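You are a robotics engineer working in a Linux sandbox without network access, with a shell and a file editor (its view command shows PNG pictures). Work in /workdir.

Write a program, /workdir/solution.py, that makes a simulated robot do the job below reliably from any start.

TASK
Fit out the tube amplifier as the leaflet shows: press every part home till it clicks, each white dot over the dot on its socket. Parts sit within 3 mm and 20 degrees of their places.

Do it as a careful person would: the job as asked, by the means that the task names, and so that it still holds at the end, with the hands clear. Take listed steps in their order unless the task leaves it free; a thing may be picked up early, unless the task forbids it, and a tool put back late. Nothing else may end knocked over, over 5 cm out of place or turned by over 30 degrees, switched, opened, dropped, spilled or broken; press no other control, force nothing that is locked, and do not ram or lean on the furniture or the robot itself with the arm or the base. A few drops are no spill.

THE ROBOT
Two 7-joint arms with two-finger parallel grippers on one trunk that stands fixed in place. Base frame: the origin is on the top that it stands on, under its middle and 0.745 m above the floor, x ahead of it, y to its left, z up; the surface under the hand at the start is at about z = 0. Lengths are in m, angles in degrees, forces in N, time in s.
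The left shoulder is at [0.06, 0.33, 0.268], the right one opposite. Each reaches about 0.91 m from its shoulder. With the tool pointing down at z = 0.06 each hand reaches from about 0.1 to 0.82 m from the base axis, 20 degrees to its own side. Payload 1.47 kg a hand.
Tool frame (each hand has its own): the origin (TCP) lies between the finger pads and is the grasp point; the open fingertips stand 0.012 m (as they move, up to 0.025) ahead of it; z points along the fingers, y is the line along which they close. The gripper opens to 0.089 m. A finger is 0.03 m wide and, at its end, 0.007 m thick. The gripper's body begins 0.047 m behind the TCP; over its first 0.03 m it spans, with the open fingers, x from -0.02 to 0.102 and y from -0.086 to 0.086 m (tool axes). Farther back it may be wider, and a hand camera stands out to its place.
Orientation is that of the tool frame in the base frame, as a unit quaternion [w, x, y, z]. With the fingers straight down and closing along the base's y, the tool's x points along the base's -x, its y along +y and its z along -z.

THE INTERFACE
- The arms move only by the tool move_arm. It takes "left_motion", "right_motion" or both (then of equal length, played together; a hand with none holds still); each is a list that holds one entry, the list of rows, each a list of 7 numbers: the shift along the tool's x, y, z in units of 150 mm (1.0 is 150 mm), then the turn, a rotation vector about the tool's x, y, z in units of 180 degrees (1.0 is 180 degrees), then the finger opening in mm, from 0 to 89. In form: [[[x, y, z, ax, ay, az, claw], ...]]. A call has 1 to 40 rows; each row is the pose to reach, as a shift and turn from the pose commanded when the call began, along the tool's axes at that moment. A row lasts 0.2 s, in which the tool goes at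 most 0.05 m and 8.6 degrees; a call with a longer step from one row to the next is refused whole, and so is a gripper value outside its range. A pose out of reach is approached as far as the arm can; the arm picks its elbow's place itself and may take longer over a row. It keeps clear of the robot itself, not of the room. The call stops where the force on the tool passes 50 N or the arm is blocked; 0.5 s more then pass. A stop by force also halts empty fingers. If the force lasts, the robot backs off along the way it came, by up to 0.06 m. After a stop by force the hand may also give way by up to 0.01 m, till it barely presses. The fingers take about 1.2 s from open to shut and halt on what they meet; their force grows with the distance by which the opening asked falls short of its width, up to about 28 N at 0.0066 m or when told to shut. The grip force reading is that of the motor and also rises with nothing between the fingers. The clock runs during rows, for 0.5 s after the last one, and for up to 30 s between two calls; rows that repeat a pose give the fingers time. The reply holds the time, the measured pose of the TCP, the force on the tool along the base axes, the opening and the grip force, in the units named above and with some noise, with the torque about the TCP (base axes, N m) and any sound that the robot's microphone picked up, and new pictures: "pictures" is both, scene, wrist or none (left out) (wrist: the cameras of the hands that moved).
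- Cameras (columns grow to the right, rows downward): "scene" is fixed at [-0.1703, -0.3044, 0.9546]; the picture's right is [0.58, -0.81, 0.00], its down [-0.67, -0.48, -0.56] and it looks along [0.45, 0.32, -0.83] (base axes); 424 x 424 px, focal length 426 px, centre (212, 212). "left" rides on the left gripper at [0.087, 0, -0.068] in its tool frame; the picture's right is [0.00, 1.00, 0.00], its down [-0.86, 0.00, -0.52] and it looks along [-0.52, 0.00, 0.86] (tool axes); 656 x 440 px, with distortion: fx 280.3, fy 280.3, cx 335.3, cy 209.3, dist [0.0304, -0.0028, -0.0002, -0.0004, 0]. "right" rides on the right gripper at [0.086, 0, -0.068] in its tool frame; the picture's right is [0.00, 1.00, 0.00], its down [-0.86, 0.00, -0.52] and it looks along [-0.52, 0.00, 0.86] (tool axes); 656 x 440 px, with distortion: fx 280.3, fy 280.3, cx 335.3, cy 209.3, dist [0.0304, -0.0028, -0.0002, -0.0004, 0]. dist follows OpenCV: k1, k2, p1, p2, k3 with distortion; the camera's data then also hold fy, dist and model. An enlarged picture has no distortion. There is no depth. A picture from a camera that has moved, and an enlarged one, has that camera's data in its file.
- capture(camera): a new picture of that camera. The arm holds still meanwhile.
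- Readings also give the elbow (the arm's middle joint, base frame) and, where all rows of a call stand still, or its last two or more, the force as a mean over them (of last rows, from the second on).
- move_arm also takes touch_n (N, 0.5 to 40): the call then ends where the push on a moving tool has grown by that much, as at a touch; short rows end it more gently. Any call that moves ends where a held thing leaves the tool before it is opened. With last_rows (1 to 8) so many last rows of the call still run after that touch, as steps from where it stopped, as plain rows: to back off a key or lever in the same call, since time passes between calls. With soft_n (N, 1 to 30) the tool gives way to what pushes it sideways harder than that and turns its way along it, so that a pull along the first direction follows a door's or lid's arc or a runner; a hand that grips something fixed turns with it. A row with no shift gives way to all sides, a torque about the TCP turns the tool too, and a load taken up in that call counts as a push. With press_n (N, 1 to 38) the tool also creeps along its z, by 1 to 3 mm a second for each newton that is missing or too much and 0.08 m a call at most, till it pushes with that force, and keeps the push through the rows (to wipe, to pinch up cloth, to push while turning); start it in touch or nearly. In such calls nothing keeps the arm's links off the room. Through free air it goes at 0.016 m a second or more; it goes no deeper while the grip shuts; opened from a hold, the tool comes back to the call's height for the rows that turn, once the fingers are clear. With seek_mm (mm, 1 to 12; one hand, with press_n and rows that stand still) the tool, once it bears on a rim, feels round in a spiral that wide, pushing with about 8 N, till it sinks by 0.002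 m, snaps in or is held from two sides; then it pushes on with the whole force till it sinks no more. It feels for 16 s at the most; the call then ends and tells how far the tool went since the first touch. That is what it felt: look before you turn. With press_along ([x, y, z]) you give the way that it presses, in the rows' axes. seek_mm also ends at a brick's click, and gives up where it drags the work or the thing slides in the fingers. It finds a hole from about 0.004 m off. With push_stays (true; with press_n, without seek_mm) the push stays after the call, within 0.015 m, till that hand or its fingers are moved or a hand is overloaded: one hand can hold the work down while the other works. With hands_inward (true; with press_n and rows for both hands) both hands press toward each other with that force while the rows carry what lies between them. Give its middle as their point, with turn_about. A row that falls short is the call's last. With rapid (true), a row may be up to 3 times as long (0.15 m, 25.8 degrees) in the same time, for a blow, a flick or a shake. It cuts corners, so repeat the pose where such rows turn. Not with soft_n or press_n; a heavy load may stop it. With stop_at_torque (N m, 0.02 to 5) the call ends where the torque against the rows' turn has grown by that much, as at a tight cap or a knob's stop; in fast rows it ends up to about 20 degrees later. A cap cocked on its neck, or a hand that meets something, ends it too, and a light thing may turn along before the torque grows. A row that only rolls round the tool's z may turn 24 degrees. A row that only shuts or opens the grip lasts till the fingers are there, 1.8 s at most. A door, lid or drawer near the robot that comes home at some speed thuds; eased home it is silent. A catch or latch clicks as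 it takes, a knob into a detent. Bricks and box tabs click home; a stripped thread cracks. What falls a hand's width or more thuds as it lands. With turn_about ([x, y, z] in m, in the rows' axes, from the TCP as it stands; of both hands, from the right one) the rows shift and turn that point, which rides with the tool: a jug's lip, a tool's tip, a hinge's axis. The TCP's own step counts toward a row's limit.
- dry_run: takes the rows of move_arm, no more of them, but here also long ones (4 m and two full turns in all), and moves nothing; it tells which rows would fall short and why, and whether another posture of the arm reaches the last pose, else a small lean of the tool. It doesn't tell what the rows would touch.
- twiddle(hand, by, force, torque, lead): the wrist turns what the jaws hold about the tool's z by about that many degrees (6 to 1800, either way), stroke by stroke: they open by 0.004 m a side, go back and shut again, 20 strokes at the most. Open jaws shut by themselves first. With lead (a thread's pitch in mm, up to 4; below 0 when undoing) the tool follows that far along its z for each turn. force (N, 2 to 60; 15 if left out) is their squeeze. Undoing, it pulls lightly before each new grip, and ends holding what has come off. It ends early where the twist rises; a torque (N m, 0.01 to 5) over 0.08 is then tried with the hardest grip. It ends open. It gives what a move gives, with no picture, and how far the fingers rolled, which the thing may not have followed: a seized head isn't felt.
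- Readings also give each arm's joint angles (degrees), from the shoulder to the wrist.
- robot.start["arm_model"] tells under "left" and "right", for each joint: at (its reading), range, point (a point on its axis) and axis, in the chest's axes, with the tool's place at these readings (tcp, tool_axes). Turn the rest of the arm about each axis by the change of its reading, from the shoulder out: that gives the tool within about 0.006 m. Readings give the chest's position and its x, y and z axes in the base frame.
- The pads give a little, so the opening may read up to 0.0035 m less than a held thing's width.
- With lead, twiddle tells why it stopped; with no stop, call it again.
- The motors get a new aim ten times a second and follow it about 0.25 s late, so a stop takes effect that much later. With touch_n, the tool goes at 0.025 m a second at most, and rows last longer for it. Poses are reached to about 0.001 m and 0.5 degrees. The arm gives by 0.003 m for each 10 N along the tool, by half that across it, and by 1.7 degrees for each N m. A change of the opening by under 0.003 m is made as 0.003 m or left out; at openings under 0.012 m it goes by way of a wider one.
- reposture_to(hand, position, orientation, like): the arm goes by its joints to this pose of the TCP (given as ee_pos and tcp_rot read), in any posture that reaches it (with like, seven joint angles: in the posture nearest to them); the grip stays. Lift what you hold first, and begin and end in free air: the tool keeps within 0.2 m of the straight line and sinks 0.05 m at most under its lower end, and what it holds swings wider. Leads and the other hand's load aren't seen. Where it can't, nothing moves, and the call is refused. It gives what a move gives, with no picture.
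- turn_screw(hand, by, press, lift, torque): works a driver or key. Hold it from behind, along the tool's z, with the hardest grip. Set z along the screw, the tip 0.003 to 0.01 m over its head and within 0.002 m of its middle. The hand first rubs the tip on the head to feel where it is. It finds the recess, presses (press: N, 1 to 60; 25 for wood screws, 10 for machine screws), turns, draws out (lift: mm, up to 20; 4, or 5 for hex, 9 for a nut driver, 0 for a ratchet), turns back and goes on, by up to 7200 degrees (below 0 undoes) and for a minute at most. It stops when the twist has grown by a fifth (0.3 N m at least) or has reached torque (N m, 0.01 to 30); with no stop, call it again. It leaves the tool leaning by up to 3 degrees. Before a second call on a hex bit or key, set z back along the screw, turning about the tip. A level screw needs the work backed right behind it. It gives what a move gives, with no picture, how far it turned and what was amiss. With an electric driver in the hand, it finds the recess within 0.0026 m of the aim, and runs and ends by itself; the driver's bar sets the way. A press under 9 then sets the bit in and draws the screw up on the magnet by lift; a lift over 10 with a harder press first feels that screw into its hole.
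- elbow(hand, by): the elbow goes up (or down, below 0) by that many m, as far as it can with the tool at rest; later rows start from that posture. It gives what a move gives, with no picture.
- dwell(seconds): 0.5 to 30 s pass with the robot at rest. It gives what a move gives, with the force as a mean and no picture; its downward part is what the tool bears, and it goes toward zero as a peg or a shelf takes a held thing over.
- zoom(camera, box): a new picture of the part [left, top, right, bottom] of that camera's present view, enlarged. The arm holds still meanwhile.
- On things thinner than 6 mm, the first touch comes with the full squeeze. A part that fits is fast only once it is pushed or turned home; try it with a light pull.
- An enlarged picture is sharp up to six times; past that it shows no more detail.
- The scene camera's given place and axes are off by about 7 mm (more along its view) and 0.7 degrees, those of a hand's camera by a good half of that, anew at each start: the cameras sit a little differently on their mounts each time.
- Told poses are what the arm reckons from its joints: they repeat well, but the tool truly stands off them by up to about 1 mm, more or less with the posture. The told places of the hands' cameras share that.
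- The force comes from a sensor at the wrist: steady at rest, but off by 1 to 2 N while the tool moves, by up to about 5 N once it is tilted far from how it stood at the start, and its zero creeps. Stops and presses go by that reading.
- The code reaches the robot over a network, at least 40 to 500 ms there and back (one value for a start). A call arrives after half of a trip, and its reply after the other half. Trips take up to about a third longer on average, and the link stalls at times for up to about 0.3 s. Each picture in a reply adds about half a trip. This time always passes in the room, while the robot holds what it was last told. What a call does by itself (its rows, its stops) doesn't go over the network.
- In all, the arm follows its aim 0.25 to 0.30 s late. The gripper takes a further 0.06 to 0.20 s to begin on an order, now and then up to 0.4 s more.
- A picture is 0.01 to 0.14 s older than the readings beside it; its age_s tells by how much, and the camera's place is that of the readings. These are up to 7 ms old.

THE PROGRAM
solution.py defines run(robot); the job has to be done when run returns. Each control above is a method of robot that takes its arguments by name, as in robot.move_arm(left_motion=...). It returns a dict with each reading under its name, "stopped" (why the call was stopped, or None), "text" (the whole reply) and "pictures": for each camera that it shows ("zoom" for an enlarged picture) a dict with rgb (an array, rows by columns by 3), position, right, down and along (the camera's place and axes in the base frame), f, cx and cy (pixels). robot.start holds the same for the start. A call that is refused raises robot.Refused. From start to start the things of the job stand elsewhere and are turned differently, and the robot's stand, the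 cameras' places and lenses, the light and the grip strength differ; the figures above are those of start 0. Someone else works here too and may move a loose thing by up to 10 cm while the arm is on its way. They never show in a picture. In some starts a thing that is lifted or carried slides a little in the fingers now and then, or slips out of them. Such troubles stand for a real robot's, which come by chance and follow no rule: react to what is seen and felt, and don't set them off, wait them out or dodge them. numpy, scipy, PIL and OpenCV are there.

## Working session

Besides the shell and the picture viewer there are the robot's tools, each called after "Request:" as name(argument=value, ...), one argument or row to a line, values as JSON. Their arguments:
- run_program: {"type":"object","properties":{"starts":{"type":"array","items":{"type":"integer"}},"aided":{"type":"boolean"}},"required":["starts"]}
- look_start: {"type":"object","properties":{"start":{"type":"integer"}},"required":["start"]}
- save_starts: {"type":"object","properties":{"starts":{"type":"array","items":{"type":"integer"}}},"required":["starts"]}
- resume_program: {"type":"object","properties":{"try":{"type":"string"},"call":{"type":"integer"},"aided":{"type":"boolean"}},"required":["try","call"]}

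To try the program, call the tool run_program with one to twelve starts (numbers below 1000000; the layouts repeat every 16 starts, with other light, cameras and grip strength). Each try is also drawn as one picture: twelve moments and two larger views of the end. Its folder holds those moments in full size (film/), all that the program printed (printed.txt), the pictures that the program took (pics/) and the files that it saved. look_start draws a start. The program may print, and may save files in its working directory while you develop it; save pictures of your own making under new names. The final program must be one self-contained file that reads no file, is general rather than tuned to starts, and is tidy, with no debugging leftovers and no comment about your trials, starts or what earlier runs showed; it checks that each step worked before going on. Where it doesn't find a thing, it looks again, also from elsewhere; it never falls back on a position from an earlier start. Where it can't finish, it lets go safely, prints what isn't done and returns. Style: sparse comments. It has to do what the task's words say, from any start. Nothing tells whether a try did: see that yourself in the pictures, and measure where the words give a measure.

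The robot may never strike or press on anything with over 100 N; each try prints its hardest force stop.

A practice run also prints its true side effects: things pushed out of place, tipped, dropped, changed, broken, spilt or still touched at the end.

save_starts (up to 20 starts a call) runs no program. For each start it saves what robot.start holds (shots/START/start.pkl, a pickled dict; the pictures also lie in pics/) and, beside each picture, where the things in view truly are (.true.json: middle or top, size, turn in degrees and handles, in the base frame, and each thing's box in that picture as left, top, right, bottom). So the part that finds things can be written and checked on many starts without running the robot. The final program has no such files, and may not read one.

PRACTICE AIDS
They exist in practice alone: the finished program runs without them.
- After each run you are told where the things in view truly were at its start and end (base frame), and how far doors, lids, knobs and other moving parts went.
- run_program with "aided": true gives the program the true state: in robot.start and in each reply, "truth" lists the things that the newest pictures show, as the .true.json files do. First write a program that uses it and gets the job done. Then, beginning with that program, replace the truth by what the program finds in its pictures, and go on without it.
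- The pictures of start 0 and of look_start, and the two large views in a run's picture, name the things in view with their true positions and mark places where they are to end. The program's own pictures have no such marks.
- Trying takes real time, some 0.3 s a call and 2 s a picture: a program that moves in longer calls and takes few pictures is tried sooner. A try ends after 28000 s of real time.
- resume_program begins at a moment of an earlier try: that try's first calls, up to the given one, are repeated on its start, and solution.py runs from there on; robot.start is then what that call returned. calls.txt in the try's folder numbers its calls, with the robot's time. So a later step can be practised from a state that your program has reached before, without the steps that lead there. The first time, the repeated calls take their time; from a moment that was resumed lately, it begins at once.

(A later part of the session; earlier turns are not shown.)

```bash
cd /workdir && cat src/c_shapes.py src/d_sight.py
```

```text
# ---------------------------------------------------------------- shapes

ROOM, BOARD, RACK, DECK, COIL, SHEET, SOCKET, FINGER = range(8)


def lathe(profile, sides=32):
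    around = np.linspace(0, 2 * np.pi, sides, endpoint=False)
    return np.array([[r * np.cos(a), r * np.sin(a), s] for s, r in profile for a in around])


class Turned:
    """A round body made of convex pieces, each a list of (height over the foot, radius) in mm."""

    def __init__(self, label, *pieces, at=(0, 0)):
        self.label, self.at = label, np.array([*at, 0.0])
        pieces = [np.array(piece, float) / 1000 for piece in pieces]
        self.meshes = [lathe(piece) + self.at for piece in pieces]
        self.profile = np.vstack(pieces)
        self.length, self.radius = self.profile.max(0)
        self.corners = self.at + list(itertools.product(*[(-self.radius, self.radius)] * 2, self.profile[[0, -1], 0]))

    def radius_at(self, s):
        return np.interp(s, *self.profile.T)

    def distance(self, points):
        s, r = points[..., 2], np.hypot(points[..., 0] - self.at[0], points[..., 1] - self.at[1])
        radial, axial = r - self.radius_at(s), np.maximum(self.profile[0, 0] - s, s - self.length)
        return np.hypot(np.maximum(radial, 0), np.maximum(axial, 0)) + np.minimum(np.maximum(radial, axial), 0)


class Box:
    def __init__(self, label, middle, half, R=np.eye(3)):
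        self.label, self.pose, self.half = label, Pose(np.array(middle, float), R), np.array(half, float)
        self.corners = self.pose.apply(np.array(list(itertools.product((-1, 1), repeat=3))) * self.half)
        self.meshes = [self.corners]

    def distance(self, points):
        d = np.abs(self.pose.local(points)) - self.half
        return np.linalg.norm(np.maximum(d, 0), axis=-1) + np.minimum(d.max(-1), 0)


class Hull:
    def __init__(self, corners):
        self.label, self.corners = ROOM, np.array(corners, float)
        self.planes = np.unique(ConvexHull(self.corners).equations.round(6), axis=0)

    def distance(self, points):
        return (points @ self.planes[:, :3].T + self.planes[:, 3]).max(-1)


class Kind(Turned):
    """A sort of part. Gripped from above, the fingertips come down to `reach`; from the side, to one of `waists`.
    Its foot starts down from the height `hover`, reaches its socket at `rim` and ends at `home`."""

    def __init__(self, label, name, *pieces, reach, hover=0.08, rim=0.0545, home=0.046, waists=(), dot=None):
        super().__init__(label, *pieces)
        self.name, self.reach, self.waists, self.dot = name, reach, waists, dot
        self.hover, self.rim, self.home = hover, rim, home
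        heights = np.linspace(0, self.length, 20)
        self.surface = lathe(zip(heights, self.radius_at(heights)), 16)


RECTIFIER = Kind(8, "rectifier tube", [(0, 9.3), (10, 9.3)], [(10, 15.5), (28, 15.5)],
                 [(28, 14), (60, 19), (65, 19.4), (70, 19), (89, 12.3)], [(89, 12.3), (100, 10.5), (106, 3.5)],
                 reach=0.057, waists=(0.024, 0.016, 0.034), dot=0.020)
POWER = Kind(9, "power tube", [(0, 9.3), (10, 9.3)], [(10, 15.5), (30, 15.5)],
             [(30, 14.2), (83, 14.2), (89, 11.7), (93, 7.2), (95, 2)],
             reach=0.060, waists=(0.024, 0.016, 0.032, 0.048), dot=0.020)
CAPACITOR = Kind(10, "capacitor", [(0, 9.3), (10, 9.3)], [(10, 15.5), (22, 16), (69.5, 16), (71, 14.5)],
                 reach=0.050, waists=(0.028, 0.020, 0.012, 0.036), dot=0.016)
SMALL = Kind(11, "small tube", [(0, 6.7), (8.5, 6.7)], [(8.5, 9.3), (10, 10.4), (45.5, 10.4), (53, 5.5), (57, 1)],
             reach=0.031, home=0.0485, waists=(0.012, 0.007, 0.017))
SHIELD = Kind(12, "shield", [(0, 14), (62, 14), (64, 12)], reach=0.040, hover=0.125, home=0.0455,
              waists=(0.020, 0.012, 0.004, 0.028))
KNOB = Kind(13, "knob", [(0, 12.3), (14, 12.3), (17, 10.5)], reach=0.003, rim=0.0585, home=0.0485)
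JEWEL = Kind(14, "pilot jewel", [(0, 9.5), (10, 9.5), (15, 7.3), (18, 4)], reach=0.003, rim=0.057, home=0.0485)
KINDS = [RECTIFIER, POWER, CAPACITOR, SMALL, SHIELD, KNOB, JEWEL]

OCTAL = [(x, 0.008) for x in (0, 0.056, -0.056, 0.108, -0.108)] + [(0.110, -0.044), (-0.110, -0.044)]
NOVAL = [(x, -0.040) for x in (0, 0.055, -0.055)]
SHAFTS = [(x, -0.082) for x in (0, 0.055, -0.055)]
LAMP = [(0.110, -0.085)]

CHASSIS = ([Box(DECK, [0, 0, 0.021], [0.135, 0.105, 0.021])]
           + [Turned(SOCKET, [(42, 17), (54, 17)], at=at) for at in OCTAL]
           + [Turned(SOCKET, [(42, 11.3), (54, 11.3)], at=at) for at in NOVAL]
           + [Turned(SOCKET, [(42, 6.4), (45, 6.4)], [(45, 3), (58, 3)], at=at) for at in SHAFTS]
           + [Turned(SOCKET, [(42, 9), (45, 9)], [(45, 5), (54, 5)], at=at) for at in LAMP]
           + [Box(COIL, [x, 0.072, 0.042 + high - 0.004 * bell], [wide - 0.007 * bell, 0.017 + 0.01 * bell, high - 0.004 * bell])
              for x, wide, high in ((-0.091, 0.031, 0.029), (0, 0.038, 0.038), (0.091, 0.031, 0.029)) for bell in (0, 1)])
PLANK = Box(BOARD, [0, 0, 0.005], [0.135, 0.14, 0.005])
TUBE_BOARD = [PLANK, Box(RACK, [0, 0.085, 0.016], [0.124, 0.023, 0.006]), Box(RACK, [0, 0, 0.016], [0.11, 0.023, 0.006])]
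SMALL_BOARD = [PLANK, Box(RACK, [0, 0.085, 0.016], [0.105, 0.018, 0.006])]
PEDESTAL = [Turned(ROOM, [(0, 63), (600, 63)])]
MAST = [Turned(ROOM, [(0, 45), (30, 45)]), Box(ROOM, [-0.054, 0, 0.08], [0.066, 0.03, 0.08]),
        Box(ROOM, [-0.058, 0, 0.35], [0.033, 0.025, 0.35])]
LEAN = turn(X, -28)
LEAFLET = [Box(SHEET, np.array([0, -0.0965, 0]) + LEAN @ [0, 0.001, 0.15], [0.21, 0.001, 0.15], LEAN)]
LEAFLET.append(Hull([*LEAFLET[0].corners, [-0.21, 0.0965, 0], [0.21, 0.0965, 0]]))
LEAFLET_FOOT = [Box(SHEET, [0, -0.0765, 0], [0.215, 0.02, 0.002])]


def fingertip(opening):
    """How far the fingertips stand ahead of the TCP; they swing on links."""
    return np.sqrt(0.055 ** 2 - (opening / 2 - 0.009) ** 2) - 0.030


def gripper(opening):
    """Eight-cornered pieces in the tool frame: three for each finger, then body, wrist, plug and camera."""
    def link(half, *corners):
        return np.array([[x, y, z] for x in (-half, half) for y, z in corners])

    def block(*faces):
        return np.array([[x, y, z] for z, back, front, half in faces for x in (back, front) for y in (-half, half)])

    h, t = opening / 2, fingertip(opening)
    finger = [link(0.015, (h, t), (h + 0.007, t), (h, t - 0.036), (h + 0.011, t - 0.036)),
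              link(0.014, (h + 0.001, t - 0.036), (h + 0.012, t - 0.036), (h + 0.004, t - 0.052), (h + 0.034, t - 0.056)),
              link(0.012, (h + 0.004, t - 0.052), (h + 0.038, t - 0.056), (0.014, -0.076), (h / 2 + 0.046, -0.098))]
    return finger + [piece * [1, -1, 1] for piece in finger] + [
        block((-0.047, -0.022, 0.022, 0.036), (-0.1, -0.037, 0.037, 0.052)),
        block((-0.1, -0.037, 0.037, 0.052), (-0.27, -0.048, 0.048, 0.048)),
        block((-0.08, -0.056, -0.03, 0.014), (-0.12, -0.056, -0.03, 0.014)),
        block((-0.056, 0.06, 0.102, 0.023), (-0.105, 0.06, 0.102, 0.023))]


def along(foot, axis):
    axis = unit(axis)
    return Pose(np.asarray(foot, float), frame(axis, X if abs(axis[0]) < 0.8 else Y))


def outline(meshes, pose, view, spacing=3.0):
    """Points on the silhouette of a union of convex meshes, in its own frame, with outward picture normals."""
    hulls = []
    for mesh in meshes:
        pixels = view.project(pose.apply(mesh))
        order = cv2.convexHull(pixels.astype(np.float32), clockwise=False, returnPoints=False).ravel()
        hulls.append((mesh[order], pixels[order]))
    points, normals = [], []
    for i, (corners, pixels) in enumerate(hulls):
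        edges = np.roll(pixels, -1, 0) - pixels
        lengths = np.linalg.norm(edges, axis=1) + 1e-9
        ends = np.cumsum(lengths)
        marks = np.arange(spacing / 2, ends[-1], max(spacing, ends[-1] / 150))
        k = np.searchsorted(ends, marks)
        t = 1 - (ends[k] - marks) / lengths[k]
        at = pixels[k] + t[:, None] * edges[k]
        free = view.inside(at, 2)
        for j, (_, other) in enumerate(hulls):
            if j != i:
                side = np.roll(other, -1, 0) - other
                side = side / (np.linalg.norm(side, axis=1, keepdims=True) + 1e-9)
                d = at[:, None] - other
                free &= (d[..., 0] * side[:, 1] - d[..., 1] * side[:, 0]).max(1) > 1.0
        points.append((corners[k] + t[:, None] * (np.roll(corners, -1, 0) - corners)[k])[free])
        normals.append((edges[k, ::-1] * [1, -1] / lengths[k, None])[free])
    return np.vstack(points), np.vstack(normals)


def sample(image, pixels):
    flat = pixels.reshape(-1, 2).astype(np.float32)
    pad = -len(flat) % 256
    grid = np.vstack([flat, np.zeros((pad + 256, 2), np.float32)]).reshape(-1, 256, 2)
    values = cv2.remap(image, grid, None, cv2.INTER_LINEAR, borderMode=cv2.BORDER_REPLICATE)
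    return values.reshape((-1,) + image.shape[2:])[:len(flat)].reshape(pixels.shape[:-1] + image.shape[2:])


# ---------------------------------------------------------------- sight

class Net:
    """A small U-Net. For every second pixel it gives the odds of each label, the way to the middle of the part
    that shows there, and how far up that part it is (-1 at the foot, 1 at the top)."""

    def __init__(self):
        data, self.layers = lzma.decompress(base64.b85decode("".join(WEIGHTS.split()))), []
        while data:
            taps, fed, made = data[:3]
            numbers = np.frombuffer(data, np.float32, 1 + made, 3)
            weights = np.frombuffer(data, np.int8, taps * fed * made, 3 + numbers.nbytes)
            self.layers.append((weights.reshape(taps, fed, made).astype(np.float32) * numbers[0], numbers[1:]))
            data = data[3 + numbers.nbytes + weights.nbytes:]

    @staticmethod
    def convolve(x, layer):
        (weights, bias), (high, wide, deep) = layer, x.shape
        if len(weights) == 1:
            return (x.reshape(-1, deep) @ weights[0] + bias).reshape(high, wide, -1)
        flat = np.pad(x, ((1, 2), (1, 1), (0, 0))).reshape(-1, deep)
        y = np.tile(bias, (high * (wide + 2), 1))
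        for first in range(0, len(y), 512):
            block = y[first:first + 512]
            for tap, w in enumerate(weights):
                at = first + tap // 3 * (wide + 2) + tap % 3
                block += flat[at:at + len(block)] @ w
        return y.reshape(high, wide + 2, -1)[:, :wide]

    def __call__(self, rgb):
        high, wide = rgb.shape[:2]
        x = np.pad(np.sqrt(rgb.astype(np.float32)) / 4 - np.float32(2.6),
                   ((0, -high % 32), (0, -wide % 32), (0, 0)), "reflect")
        layers, skips = iter(self.layers), []
        for depth in (1, 1, 2, 1, 1):
            h, w = x.shape[0] // 2, x.shape[1] // 2
            x = x.reshape(h, 2, w, 2, -1).transpose(0, 2, 1, 3, 4).reshape(h, w, -1)
            x = np.maximum(self.convolve(x, next(layers)), 0)
            for _ in range(depth):
                x = np.maximum(x + self.convolve(x, next(layers)), 0)
            skips.append(x)
        for skip in skips[-2::-1]:
            x = np.maximum(skip + self.convolve(x, next(layers)).repeat(2, 0).repeat(2, 1), 0)
            x = np.maximum(x + self.convolve(x, next(layers)), 0)
        out = self.convolve(x, next(layers))[:high // 2, :wide // 2]
        odds = np.exp(np.maximum(out[..., :-3] - out[..., :-3].max(-1, keepdims=True), -30))
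        return odds / odds.sum(-1, keepdims=True), 16 * out[..., -3:-1], np.clip(out[..., -1], -1, 1)


@dataclass(eq=False)
class Spot:
    """A part as it shows in one picture."""
    view: View
    odds: np.ndarray
    middle: np.ndarray
    worth: float


@functools.lru_cache(None)
def network():
    return Net()


def study(view):
    """Label the picture and gather the pixels that point to the same middle into spots."""
    odds, ways, heights = network()(view.rgb)
    view.odds, view.spots = np.round(255 * np.dstack([odds, heights / 2 + 0.5])).astype(np.uint8), []
    rows, columns = np.nonzero(odds[..., FINGER + 1:].sum(-1) > 0.6)
    pixels = 2 * np.c_[columns, rows] + 0.5
    middles = np.clip(pixels + ways[rows, columns], 0, view.size - 1)
    cells, votes = tuple((middles[:, ::-1] // 2).astype(int).T), np.zeros(odds.shape[:2], np.float32)
    np.add.at(votes, cells, 1)
    groups = cv2.connectedComponents(np.uint8(cv2.GaussianBlur(votes, (0, 0), 1.5) > 0.9))[1][cells]
    for group in np.unique(groups[groups > 0]):
        mine = groups == group
        worth = min(1.0, mine.sum() / 50) * (1 if view.inside(pixels[mine], 3).all() else 0.4)
        view.spots.append(Spot(view, odds[rows[mine], columns[mine], FINGER + 1:].mean(0), middles[mine].mean(0), worth))
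    return view


def odds_at(view, pixels):
    return sample(view.odds, (pixels - 0.5) / 2) / np.float32(255)


@dataclass(eq=False)
class Thing:
    """Shapes at a pose. Fixtures only slide and turn on the table; a part may lie any way."""
    shapes: list
    pose: Pose
    keyed: bool = False  # its x is known to point at its dot
    pinched: bool = False  # it sits between the pads, about as the pose in the tool frame says
    matched: int = 0
    seen: int = 0

    @property
    def kind(self):
        return self.shapes[0] if isinstance(self.shapes[0], Kind) else None

    @property
    def middle(self):
        return self.pose.apply(Z * self.kind.length / 2) if self.kind else self.pose.p

    @property
    def ends(self):
        return self.pose.apply([[0, 0, 0], [0, 0, self.kind.length]])

    @property
    def support(self):
        return self.matched / (self.seen + 1)

    @property
    def merit(self):
        return self.matched * self.support ** 2

    @property
    def tilt(self):
        return angle(self.pose.axis, Z)

    def distance(self, points):
        return np.min([shape.distance(self.pose.local(points)) for shape in self.shapes], 0)

    def freedom(self):
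        """The shifts and turns about its middle that a fit may make, each scaled by how far it may be off."""
        if not self.kind:
            return np.eye(6)[:, [0, 1, 5]] * [0.005, 0.005, 0.03]
        if not self.pinched:
            return block_diag(0.005 * np.eye(3), 0.25 * self.pose.R[:, :2])
        turns = np.array([unit(cross(self.pose.axis, Y)) * 0.012, Y * 0.018])
        shifts = [self.pose.axis * 0.003, Y * 0.0002, turns[0] * 0.035]
        return np.block([[np.array(shifts), np.zeros((3, 3))], [np.cross(turns, self.middle - Z * 0.012), turns]]).T

    def nudge(self, twist):
        R, middle = rodrigues(twist[3:]), self.middle
        self.pose = Pose(middle + twist[:3] + R @ (self.pose.p - middle), R @ self.pose.R)


def meeting(origins, directions):
    """The point nearest to all the given rays."""
    across = np.array([np.eye(3) - np.outer(unit(d), unit(d)) for d in directions])
    return np.linalg.solve(across.sum(0) + 1e-9 * np.eye(3), np.einsum("nij,nj->i", across, origins))


def find_parts(views):
    """Parts that show in at least two of the pictures."""
    spots = [spot for view in views for spot in view.spots]
    if not spots:
        return []
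    eyes = np.array([spot.view.pose.p for spot in spots])
    rays = np.array([unit(spot.view.rays(spot.middle)) for spot in spots])
    odds = np.array([spot.odds for spot in spots])
    owner = np.array([views.index(spot.view) for spot in spots])
    worth = np.array([spot.worth for spot in spots])
    alike, guesses = odds @ odds.T > 0.15, []
    for i, j in zip(*np.nonzero(np.triu(alike) & (owner[:, None] != owner) & (rays @ rays.T < 0.99))):
        point = meeting(eyes[[i, j]], rays[[i, j]])
        miss = np.linalg.norm(np.cross(point - eyes, rays), axis=1)
        if max(miss[i], miss[j]) < 0.01 and -0.005 < point[2] < 0.125:
            guesses.append(worth * (alike[i] & alike[j]) * np.clip(1 - (miss / 0.016) ** 2, 0, None))
    parts, guesses = [], np.array(guesses).reshape(-1, len(spots))
    while len(guesses) and guesses.sum(1).max() > 0.8:
        votes = guesses[guesses.sum(1).argmax()].copy()
        guesses[:, votes > 0] = 0
        group = [max(np.nonzero(owner == k)[0], key=votes.__getitem__) for k in set(owner[votes > 0])]
        if len(group) > 1:
            parts.append(part_from([spots[i] for i in group], votes[group]))
    return parts


def likeness(kind, middles, axes, views):
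    """How well a part at each of these places would explain the pictures; 1 for a perfect side view."""
    heights = np.linspace(0.05, 0.95, 10) * kind.length
    radii, total = kind.radius_at(heights), 0.0
    for view in views:
        toward = view.pose.p - middles
        facing = np.sum(toward * axes, 1, keepdims=True) / np.linalg.norm(toward, axis=-1, keepdims=True)
        aside = np.cross(axes, toward + 1e-6)
        aside /= np.linalg.norm(aside, axis=1, keepdims=True)
        front = np.cross(aside, axes)
        flank = [(s, r * (np.sqrt(1 - k * k) * front + k * aside)) for s, r in zip(heights, radii) for k in (-0.7, 0, 0.7)]
        end = np.where(facing > 0, kind.length, 0), np.where(facing > 0, radii[-1], radii[0])
        face = [(end[0], 0.6 * end[1] * way) for way in (front, -front, aside, -aside)]
        up = np.array([s / kind.length + 0 * facing for s, _ in flank + face])
        pixels = view.project(middles + (up - 0.5) * kind.length * axes + np.array([out for _, out in flank + face]))
        area = np.array([np.sqrt(np.abs(1 - facing[:, 0] ** 2)) / 30] * 30
                        + [np.abs(facing[:, 0]) * kind.radius * 0.4 / kind.length] * 4)
        odds = odds_at(view, pixels)
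        match = odds[..., FINGER + 1:-1].sum(-1) * 0.3 + odds[..., kind.label] * 0.7
        score = match * (1 - np.abs(odds[..., -1] - up[..., 0])) - odds[..., :DECK].sum(-1)
        total = total + np.sum(score * area * view.inside(pixels), 0)
    return total / len(views)


def part_from(spots, weights):
    """The kind and lie of part that best explains the spots."""
    views = [spots[i].view for i in np.argsort(-weights)[:5]]
    middle = meeting([spot.view.pose.p for spot in spots], [spot.view.rays(spot.middle) for spot in spots])
    kind = KINDS[int(np.argmax(weights @ [spot.odds for spot in spots]))]
    rise = np.linspace(-1, 1, 500)
    axes = np.array([np.sqrt(1 - z * z) * level(137.508 * i) + z * Z for i, z in enumerate(rise)])
    axis = axes[likeness(kind, middle + 0 * axes, axes, views).argmax()]
    middles = middle + np.outer(np.linspace(-0.3, 0.3, 13) * kind.length, axis)
    middle = middles[likeness(kind, middles, axis + 0 * middles, views).argmax()]
    return Thing([kind], along(middle - axis * kind.length / 2, axis))


def sense(part, views):
    """How much better the part explains the pictures than it would the other way round."""
    this, other = likeness(part.kind, np.array([part.middle] * 2), np.outer([1, -1], part.pose.axis), views)
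    return (this - other) * len(views)


def edges(thing, view, reach):
    """Outline points, their picture normals, how far off the labels change there, and how many points find no edge."""
    found, missed = [], 0
    steps = np.arange(-reach, reach + 0.5)
    for shape in thing.shapes:
        corners = view.pose.local(thing.pose.apply(shape.corners))
        if shape.label in (ROOM, COIL) or corners[:, 2].min() < 0.02:
            continue
        pixels = view.centre + view.f * corners[:, :2] / corners[:, 2:]
        if np.any(pixels.max(0) < 0) or np.any(pixels.min(0) > view.size):
            continue
        points, normals = outline(shape.meshes, thing.pose, view)
        points = thing.pose.apply(points)
        odds = odds_at(view, view.project(points)[:, None] + steps[:, None] * normals[:, None])
        own, ground = odds[..., shape.label], odds[..., :FINGER if thing.kind else min(shape.label, COIL)].sum(-1)
        lead, plain = own - ground, own + ground > 0.6
        crossing = (lead[:, :-1] > 0) & (lead[:, 1:] <= 0) & plain[:, :-1] & plain[:, 1:]
        offs = np.where(crossing, steps[:-1] + lead[:, :-1] / np.maximum(-np.diff(lead), 1e-6), np.inf)
        off = offs[np.arange(len(offs)), np.abs(offs).argmin(1)]
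        missed += np.sum(plain.all(1) & (np.abs(off) > 2.5))
        found.append(np.c_[points, normals, off][np.isfinite(off)])
    found = np.vstack(found + [np.zeros((0, 6))])
    return found[:, :3], found[:, 3:5], found[:, 5], missed


def fit(things, views, reaches=(8, 5, 3, 3), slack=None):
    """Move the things till their outlines lie on the labels' edges.

    With slack (shift, turn) each hand's camera may also move on its mount; those moves are returned."""
    hands = sorted({view.hand for view in views}) if slack else []
    trims, loose = {hand: Pose() for hand in hands}, np.repeat(slack or (0, 0), 3)
    starts = np.cumsum([0] + [thing.freedom().shape[1] for thing in things] + [6] * len(hands))
    moved = np.zeros(starts[-1])
    for reach in reaches:
        H, g = np.eye(len(moved)), -moved
        for k, thing in enumerate(things):
            thing.matched = thing.seen = 0
            for view in views:
                points, normals, off, missed = edges(thing, view, reach)
                thing.matched += np.sum(np.abs(off) <= 2.5)
                thing.seen += np.sum(np.abs(off) <= 2.5) + missed
                c = view.pose.local(points)
                slope = view.f / c[:, 2:] * np.c_[normals, -np.sum(normals * c[:, :2], 1) / c[:, 2]]
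                pull = slope @ view.pose.R.T
                J = np.c_[pull, np.cross(points - thing.middle, pull)] @ thing.freedom()
                at = np.arange(starts[k], starts[k + 1])
                if slack:
                    J = np.c_[J, -np.c_[slope, np.cross(c, slope)] * loose]
                    at = np.r_[at, starts[len(things) + hands.index(view.hand)] + np.arange(6)]
                weight = (0.5 if thing.kind else 0.2) / (1 + (off / (0.4 * reach)) ** 2)
                H[np.ix_(at, at)] += J.T @ (weight[:, None] * J)
                g[at] += J.T @ (weight * off)
        step = np.linalg.solve(H, g)
        moved += step
        steps = np.split(step, starts[1:-1])
        for thing, mine in zip(things, steps):
            thing.nudge(thing.freedom() @ mine)
        for hand, mine in zip(hands, steps[len(things):]):
            change = Pose(mine[:3] * loose[:3], rodrigues(mine[3:] * loose[3:]))
            trims[hand] = trims[hand] @ change
            for view in views:
                view.pose = view.pose @ change if view.hand == hand else view.pose
    return trims


def locate(shapes, views, yaws, taken=()):
    """The pose at which a plan of the shapes best matches the labels, laid out on the table."""
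    cell = 0.005
    grid = np.stack(np.meshgrid(np.arange(0, 0.8, cell), np.arange(-0.75, 0.85, cell), [0.0]), -1)[:, :, 0]
    free = np.ones(grid.shape[:2], bool)
    for thing in taken:
        free &= thing.shapes[0].distance(thing.pose.local(grid + Z * 0.005)) > 0
    labels = sorted({shape.label for shape in shapes} - {ROOM})
    maps = []
    for label in labels:
        height = np.median([shape.corners[:, 2].max() for shape in shapes if shape.label == label])
        total, count = np.zeros((2,) + grid.shape[:2], np.float32)
        for view in views:
            pixels = view.project(grid + Z * height)
            seen = view.inside(pixels) & free
            odds = odds_at(view, pixels[seen])
            total[seen] += odds[:, label]
            count[seen] += odds[:, :FINGER].sum(1)
        maps.append(total / (count + 0.3))
    best = -np.inf, None
    for yaw in yaws:
        R, plan = turn(Z, yaw), np.zeros((97, 97), np.uint8)
        for shape in shapes:
            hull = cv2.convexHull((((np.vstack(shape.meshes) @ R.T)[:, :2] / cell + 48) * 16).astype(np.int32))
            cv2.fillConvexPoly(plan, hull, shape.label, shift=4)
        around = cv2.dilate(plan, np.ones((9, 9), np.uint8)) > 0
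        score = sum(cv2.filter2D(odds, -1, np.float32((plan == label) - 0.5 * (around & (plan != label))),
                                 borderType=cv2.BORDER_CONSTANT) for label, odds in zip(labels, maps))
        _, most, _, (column, row) = cv2.minMaxLoc(score)
        if most > best[0]:
            best = most, Pose(grid[row, column], R)
    return best[1]


def best_of(things, views):
    fit(things, views, (14, 8, 5))
    return max(things, key=lambda thing: thing.merit)


def refind(held, views):
    """The part as it now sits in the fingers: much as it was taken, unless it has plainly swung or slid."""
    slides = [np.array([x, 0, z]) for x, z in itertools.product(np.arange(-0.024, 0.025, 0.004), repeat=2)]
    swung = [Pose(R=turn(Y, degrees)) @ held.pose for degrees in range(-60, 61, 6)]
    poses = [pose.shifted(slide) for pose in swung for slide in slides]
    feet, axes = np.array([(pose.p, pose.axis) for pose in poses]).swapaxes(0, 1)
    best = likeness(held.kind, feet + axes * held.kind.length / 2, axes, views).argmax()
    stayed, slid = replace(held, pinched=True), replace(held, pose=poses[best], pinched=False)
    fit([slid], views, (10, 8))
    slid.pinched = True
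    for guess in stayed, slid:
        fit([guess], [copy.copy(view) for view in views], (8, 5, 3, 3), slack=(0.0006, 0.0015))
    return slid if slid.merit > 1.4 * stayed.merit + 10 else stayed


def find_fixtures(views):
    """The chassis, the two boards and the leaflet."""
    found = [Thing(CHASSIS, locate(CHASSIS, views, range(0, 360, 5)))]
    for _ in range(2):
        plank = locate([PLANK], views, range(0, 90, 5), found)
        found.append(best_of([Thing(board, plank.rolled(90 * quarter))
                              for board in (TUBE_BOARD, SMALL_BOARD) for quarter in range(4)], views))
    foot = locate(LEAFLET_FOOT, views, range(-130, -49, 4))
    found.append(best_of([Thing(LEAFLET, foot @ Pose(X * shift)) for shift in np.arange(-0.2, 0.21, 0.025)], views))
    return found


def find_dot(part, views):
    """The turn about the part's axis at which its white dot lies, and how clearly it shows.

    Glare keeps its place in the picture while the part rolls, so the dot has to show in every picture that faces it."""
    kind, bearings = part.kind, np.arange(0, 360, 3)
    outward = np.array([level(bearing) for bearing in bearings])
    heights = kind.dot + np.arange(-0.008, 0.0081, 0.001)
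    surface = part.pose.apply(np.array([kind.radius_at(kind.dot) * outward + Z * s for s in heights]))
    marks = []
    for view in views:
        toward = view.pose.p - surface[8]
        facing = np.sum(outward @ part.pose.R.T * toward, 1) / np.linalg.norm(toward, axis=1)
        white = sample(view.rgb, view.project(surface)).min(-1).astype(np.float32)
        white = cv2.blur(np.hstack([white] * 3), (7, 3))[:, len(bearings):-len(bearings)]
        around = np.maximum(np.roll(white, 8, 1), np.roll(white, -8, 1))
        marks.append(np.where(facing > 0.35, (white - around)[5:12].max(0), np.nan))
    score = np.nan_to_num(np.fmin.reduce(marks))
    weights = np.clip(score - 0.5 * score.max(), 0, None) * (np.abs(wrap(bearings - bearings[score.argmax()])) < 20)
    rival = score[np.abs(wrap(bearings - bearings[score.argmax()])) > 25].max()
    return heading(weights @ outward), score.max() - max(rival, 0)


def settle(part, views):
    """Turn the part end for end if that suits the pictures better, and fit it finely."""
    if sense(part, views) < 0:
        part.pose = along(part.ends[1], -part.pose.axis)
    fit([part], views, (5, 3, 3))
```

```bash
cd /workdir && cat src/e_grips.py src/f_bench.py
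```

```text
# ---------------------------------------------------------------- grips

CROWN, WAIST, SHIFT = "crown", "waist", "shift"


@functools.lru_cache(None)
def skin(millimetres):
    """Points all over the gripper at that opening, closest on the fingertips."""
    points = []
    for piece in gripper(min(millimetres / 1000, OPEN)):
        corners, spacing = piece.reshape(2, 2, 2, 3), 0.005 if piece[:, 2].max() > 0 else 0.011
        counts = [2 + int(np.linalg.norm(np.diff(corners, axis=k), axis=-1).max() / spacing) for k in range(3)]
        grid = np.einsum("ia,jb,kc,abcd->ijkd", *[np.linspace([1, 0], [0, 1], n) for n in counts], corners)
        outer = np.ones(counts, bool)
        outer[1:-1, 1:-1, 1:-1] = False
        points.append(grid[outer])
    return np.vstack(points)


def body(opening, held=None):
    """Points on the gripper and on what it holds, in the tool frame."""
    points = skin(round(1000 * opening))
    return points if held is None else np.vstack([points, held.pose.apply(held.kind.surface)])


def gripper_at(tool, opening):
    return Thing([Hull(piece) for piece in gripper(opening)], tool)


class Clutter:
    """Things to keep clear of, with the table under them."""

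    def __init__(self, things, table=0.0):
        self.table = table
        self.shapes = [(thing.pose, shape) for thing in things for shape in thing.shapes]
        corners = [pose.apply(shape.corners) for pose, shape in self.shapes]
        self.low, self.high = (np.reshape([end(c, 0) for c in corners], (-1, 3)) for end in (np.min, np.max))

    def distances(self, points, enough):
        least = np.minimum(points[:, 2] - self.table, enough)
        low, high = self.low - enough, self.high + enough
        for i in np.nonzero(np.all((low < points.max(0)) & (high > points.min(0)), 1))[0]:
            near = np.nonzero(np.all((points > low[i]) & (points < high[i]), 1))[0]
            pose, shape = self.shapes[i]
            least[near] = np.minimum(least[near], shape.distance(pose.local(points[near])))
        return least

    def clearance(self, points, poses, enough=0.01):
        least = enough
        for pose in poses:
            least = min(least, self.distances(pose.apply(points), enough).min())
            if least < 0:
                break
        return least


def tightness(clearance, wanted=0.004):
    return np.inf if clearance < 0.0008 else 4 * max(0.0, 1 - clearance / wanted) ** 2


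def cheapest(options, surcharge, limit=np.inf):
    """Of (cost, option) pairs, the one that is cheapest with its surcharge, which is only reckoned where it matters."""
    best, choice = limit, None
    for rank, (cost, option) in enumerate(sorted(options, key=lambda pair: pair[0])):
        if cost >= best or (choice and rank > 1000):
            break
        total = cost + surcharge(option)
        if total < best:
            best, choice = total, option
    return best, choice


@dataclass
class Grip:
    """A tool pose in the part's frame. CROWN serves to press it home, WAIST to hand it over, SHIFT to lay it elsewhere."""
    cost: float
    use: str
    tool: Pose
    width: float
    opening: float

    def approach(self, part):
        tool = part @ self.tool
        return [tool.advanced(-back) for back in (0.003, 0.01, 0.02, 0.035, 0.06)]


def with_openings(cost, use, tool, width):
    return [Grip(cost + extra, use, tool, width, width + play)
            for play, extra in ((0.016, 0), (0.01, 0.3), (0.006, 1.2)) if width + play <= OPEN]


def crown_grips(kind, yaws):
    for (short, cost), yaw in itertools.product(((0, 0), (0.003, 0.7)), yaws):
        tip = kind.reach + short
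        width = 2 * kind.radius_at(np.linspace(tip, tip + 0.036, 19)).max()
        yield from with_openings(cost, CROWN, Pose(Z * (tip + fingertip(width)), pointing_down(yaw)), width)


def ranked(choices):
    return {choice: 0.2 * rank for rank, choice in enumerate(choices)}


def side_grips(kind, use, waists, pitches, rolls):
    """Grips across the part, from its +x side. Pitches lean the hand toward its top, rolls round it; all carry costs."""
    heights = np.arange(0.0005, kind.length, 0.001)
    radii = kind.radius_at(heights)
    bites = {0.009: 0, 0.006: 0.05, 0.004: 0.25, 0.0028: 0.7, 0.001: 0.9, -0.001: 1.1}
    for waist, pitch, bite in itertools.product(waists, pitches, bites):
        cos, sin = level(pitch)[:2]
        across, deep = cos * (heights - waist), bite + sin * (heights - waist)
        padded = (np.abs(across) < 0.015) & (deep > 0.002)
        width = 2 * radii[padded].max(initial=0)
        hold = np.sum(np.minimum(deep / 0.005, 1)[padded & (radii > width / 2 - 0.0015)])
        if hold < 3:
            continue
        cost = waists[waist] + pitches[pitch] + bites[bite] + 6 / hold + 2 * (width < 1.5 * kind.radius)
        for roll, flip in itertools.product(rolls, (1, -1)):
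            R = frame(-cos * level(roll) - sin * Z, flip * (sin * level(roll) - cos * Z))
            tool = Pose(Z * waist, R).advanced(bite - fingertip(width))
            yield from with_openings(cost + rolls[roll] + 0.6 * (use == WAIST and flip < 0), use, tool, width)


def end_grips(kind):
    """Grips from end to end, for a part with no room at its sides."""
    for roll, aside, bite, flip in itertools.product((0, 15, -15, 30, -30), (0, 0.005, -0.005, 0.009, -0.009),
                                                     (0.008, 0.005), (1, -1)):
        R = frame(-level(roll), flip * level(roll + 90))
        tool = Pose(Z * kind.length / 2 + aside * R[:, 0], R).advanced(bite - fingertip(kind.length))
        yield from with_openings(3 + 0.02 * abs(roll) + 60 * abs(aside) + 0.004 / bite, SHIFT, tool, kind.length)


@functools.lru_cache(None)
def grips_for(kind):
    """All ways to take up a part whose +x side faces up, with the corners of the fingertips and each approach."""
    def leans(cost, *angles):
        return {sign * lean: cost * lean for lean in angles for sign in (1, -1)}

    grips = list(crown_grips(kind, range(0, 360, 15)))
    if not kind.waists:
        pitches = {pitch: 3 + np.clip(30 - pitch, 0, 30) / 10 for pitch in (-45, -25, 0, 12, 22, 30, 40, 60, 75, 90)}
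        rolls = leans(0.001, 0, 12, 25, 45, 68, 90, 112, 135, 158, 180)
        grips += side_grips(kind, SHIFT, dict.fromkeys((0.004, 0.008, 0.012), 0), pitches, rolls)
    else:
        grips += side_grips(kind, WAIST, ranked(kind.waists), leans(0.015, 0, 12, 25), leans(0.02, 0, 7, 15, 25, 38))
        waists = {waist: 3 + 15 * abs(waist - kind.length / 2) for waist in np.linspace(-0.006, kind.length + 0.002, 8)}
        grips += side_grips(kind, SHIFT, waists, leans(0.015, 0, 20, 40), leans(0.02, 0, 10, 22))
        grips += end_grips(kind)
    corners = np.array(list(itertools.product(np.linspace(-0.015, 0.015, 4), (-0.007, -1e-6, 1e-6, 0.007))))
    tips = np.array([g.tool.apply(np.c_[corners + np.sign(corners) * [0, g.opening / 2], [fingertip(g.width)] * 16])
                     for g in grips])
    return grips, tips, np.array([grip.tool.axis for grip in grips])


def grips_beside(kind, use, giver, width):
    """Grips that stay clear of the hand that holds the part; giver is that hand's pose in the part's frame."""
    other = Clutter([gripper_at(giver, width), gripper_at(giver, width + 0.016)], table=-1)
    for quarter in range(4):
        yaw = heading(giver.R[:, 1]) + 90 * quarter
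        grips = crown_grips(kind, [yaw]) if use == CROWN else side_grips(kind, WAIST, ranked(kind.waists), {0: 0}, {yaw: 0})
        cost, grip = cheapest([(g.cost, g) for g in grips],
                              lambda g: tightness(other.clearance(body(g.opening), g.approach(Pose())), 0.007))
        if grip:
            yield cost + 0.5 * (quarter % 2), grip


def best_grip(part, others, reach, limit):
    """The grip with the best hold that has room, can be handed on and is in reach. Turns the part's x upward."""
    part.pose = part.pose.rolled(heading(part.pose.R[2]))
    grips, tips, ways = grips_for(part.kind)
    clutter, handovers = Clutter(others), {}
    ways = ways @ part.pose.R.T
    steep = np.nonzero(ways[:, 2] < -0.68)[0]
    tips, ways = part.pose.apply(tips[steep]), ways[steep]
    under, beside = (clutter.distances((tips - back * ways[:, None]).reshape(-1, 3), 0.005).reshape(-1, 16).min(1)
                     for back in (0, 0.003))
    options = [(grips[i].cost + tightness(room) / 2 + 0.7 * (1 + way[2]) + 0.2 * (gap < 0.002), grips[i])
               for i, gap, room, way in zip(steep, under, beside, ways) if gap > 0.0002]

    def surcharge(grip):
        cost = reach(grip)
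        if cost < np.inf:
            cost += tightness(clutter.clearance(body(grip.opening), grip.approach(part.pose), 0.005)) / 2
        if cost < np.inf and grip.use == WAIST:
            key = tuple(np.round([grip.tool.p[2], *grip.tool.R[2]], 3))
            if key not in handovers:
                handovers[key] = min([c for c, _ in grips_beside(part.kind, CROWN, grip.tool, grip.width)] + [np.inf])
            cost += handovers[key]
        return cost

    return cheapest(options, surcharge, limit)


# ---------------------------------------------------------------- the bench

@dataclass(eq=False)
class Seat:
    kind: Kind
    at: tuple
    filled: bool = False
    clicked: bool = False
    tries: int = 0


class Bench:
    """What is known of the table and the things on it."""

    def __init__(self, hands):
        self.stand = [Thing(PEDESTAL, Pose(hand.base)) for hand in hands] + [Thing(MAST, Pose())]
        self.fixtures, self.loose = [], []
        order = ((RECTIFIER, OCTAL[:1]), (POWER, OCTAL[1:5]), (CAPACITOR, OCTAL[5:]), (SMALL, NOVAL), (SHIELD, NOVAL),
                 (KNOB, SHAFTS), (JEWEL, LAMP))
        self.seats = [Seat(kind, at) for kind, places in order for at in places]

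    @property
    def chassis(self):
        return self.fixtures[0]

    def home(self, seat):
        """The pose of a part that is pressed home; its x, the side of the dot, faces the front."""
        return self.chassis.pose @ Pose(np.array([*seat.at, seat.kind.home]), frame(Z, -Y))

    def fitted(self):
        return [Thing([seat.kind], self.home(seat)) for seat in self.seats if seat.filled]

    def things(self):
        return self.stand + self.fixtures + self.fitted() + self.loose

    def vacant(self, kind):
        """The empty seats for that kind; a shield's only once its tube is in."""
        waiting = [seat.at for seat in self.seats if kind is SHIELD and seat.kind is SMALL and not seat.filled]
        return [seat for seat in self.seats if seat.kind is kind and not seat.filled and seat.at not in waiting]

    def parts_in(self, views):
        """The loose parts that the pictures bear out."""
        fitted, parts = self.fitted(), []
        found = [part for part in find_parts(views)
                 if not any(other.distance(part.middle) < 0.004 for other in fitted)]
        fit(found, views, (10, 8, 5))
        for part in found:
            settle(part, views)
            self.rest(part)
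        for part in sorted(found, key=lambda part: -part.matched * part.support):
            if (part.support > 0.5 and part.matched > 25 and -0.014 < self.gap_under(part) < 0.03
                    and all(other.distance(part.middle) > 0.003 for other in parts + fitted)):
                parts.append(part)
        return parts

    def gap_under(self, part):
        return Clutter(self.stand + self.fixtures + self.fitted()).distances(part.pose.apply(part.kind.surface), 0.04).min()

    def rest(self, part):
        """A part that seems about upright, or about to touch down, is so, for it could not rest otherwise."""
        if part.tilt < (10 if part.kind.waists else 20):
            part.nudge(np.r_[0, 0, 0, swing(part.pose.axis, Z)])
        gaps = [self.gap_under(replace(part, pose=part.pose.shifted(Z * up))) for up in (0, 0.006, 0.008)]
        if abs(gaps[0]) < 0.006 and gaps[2] - gaps[1] > 0.0015:
            part.pose = part.pose.shifted(Z * (0.006 - gaps[1]))

    def update(self, views, spot):
        """Take in close pictures of a spot: parts that came, went or moved."""
        fresh = self.parts_in(views)
        for old in list(self.loose):
            twin = next((part for part in fresh if old.distance(part.middle) < 0.003), None)
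            near = np.linalg.norm((old.middle - spot)[:2])
            if twin and near > 0.15 and twin.kind is old.kind:
                fresh.remove(twin)
            elif twin or near < 0.01 or likeness(old.kind, old.middle[None], old.pose.axis[None], views)[0] < -0.3:
                self.loose.remove(old)
        self.loose += fresh

    def floors(self):
        """A test for footprints: the height of the table or board under one that is level and bare, else None."""
        clutter = Clutter(self.things(), table=-1)
        corners = np.vstack([thing.pose.apply(thing.shapes[0].corners) for thing in self.fixtures])
        surely_table = ConvexHull(corners[corners[:, 2] < 0.02, :2]).equations

        def floor(points):
            for height in (2 * PLANK.half[2], 0.0):
                above, below = (clutter.distances(points * [1, 1, 0] + Z * (height + d), 0.01) for d in (0.009, -0.002))
                borne = below.max() < 0 if height else np.max(points[:, :2] @ surely_table[:, :2].T + surely_table[:, 2]) < 0
                if borne and above.min() > 0.008:
                    return height
            return None

        return floor
```

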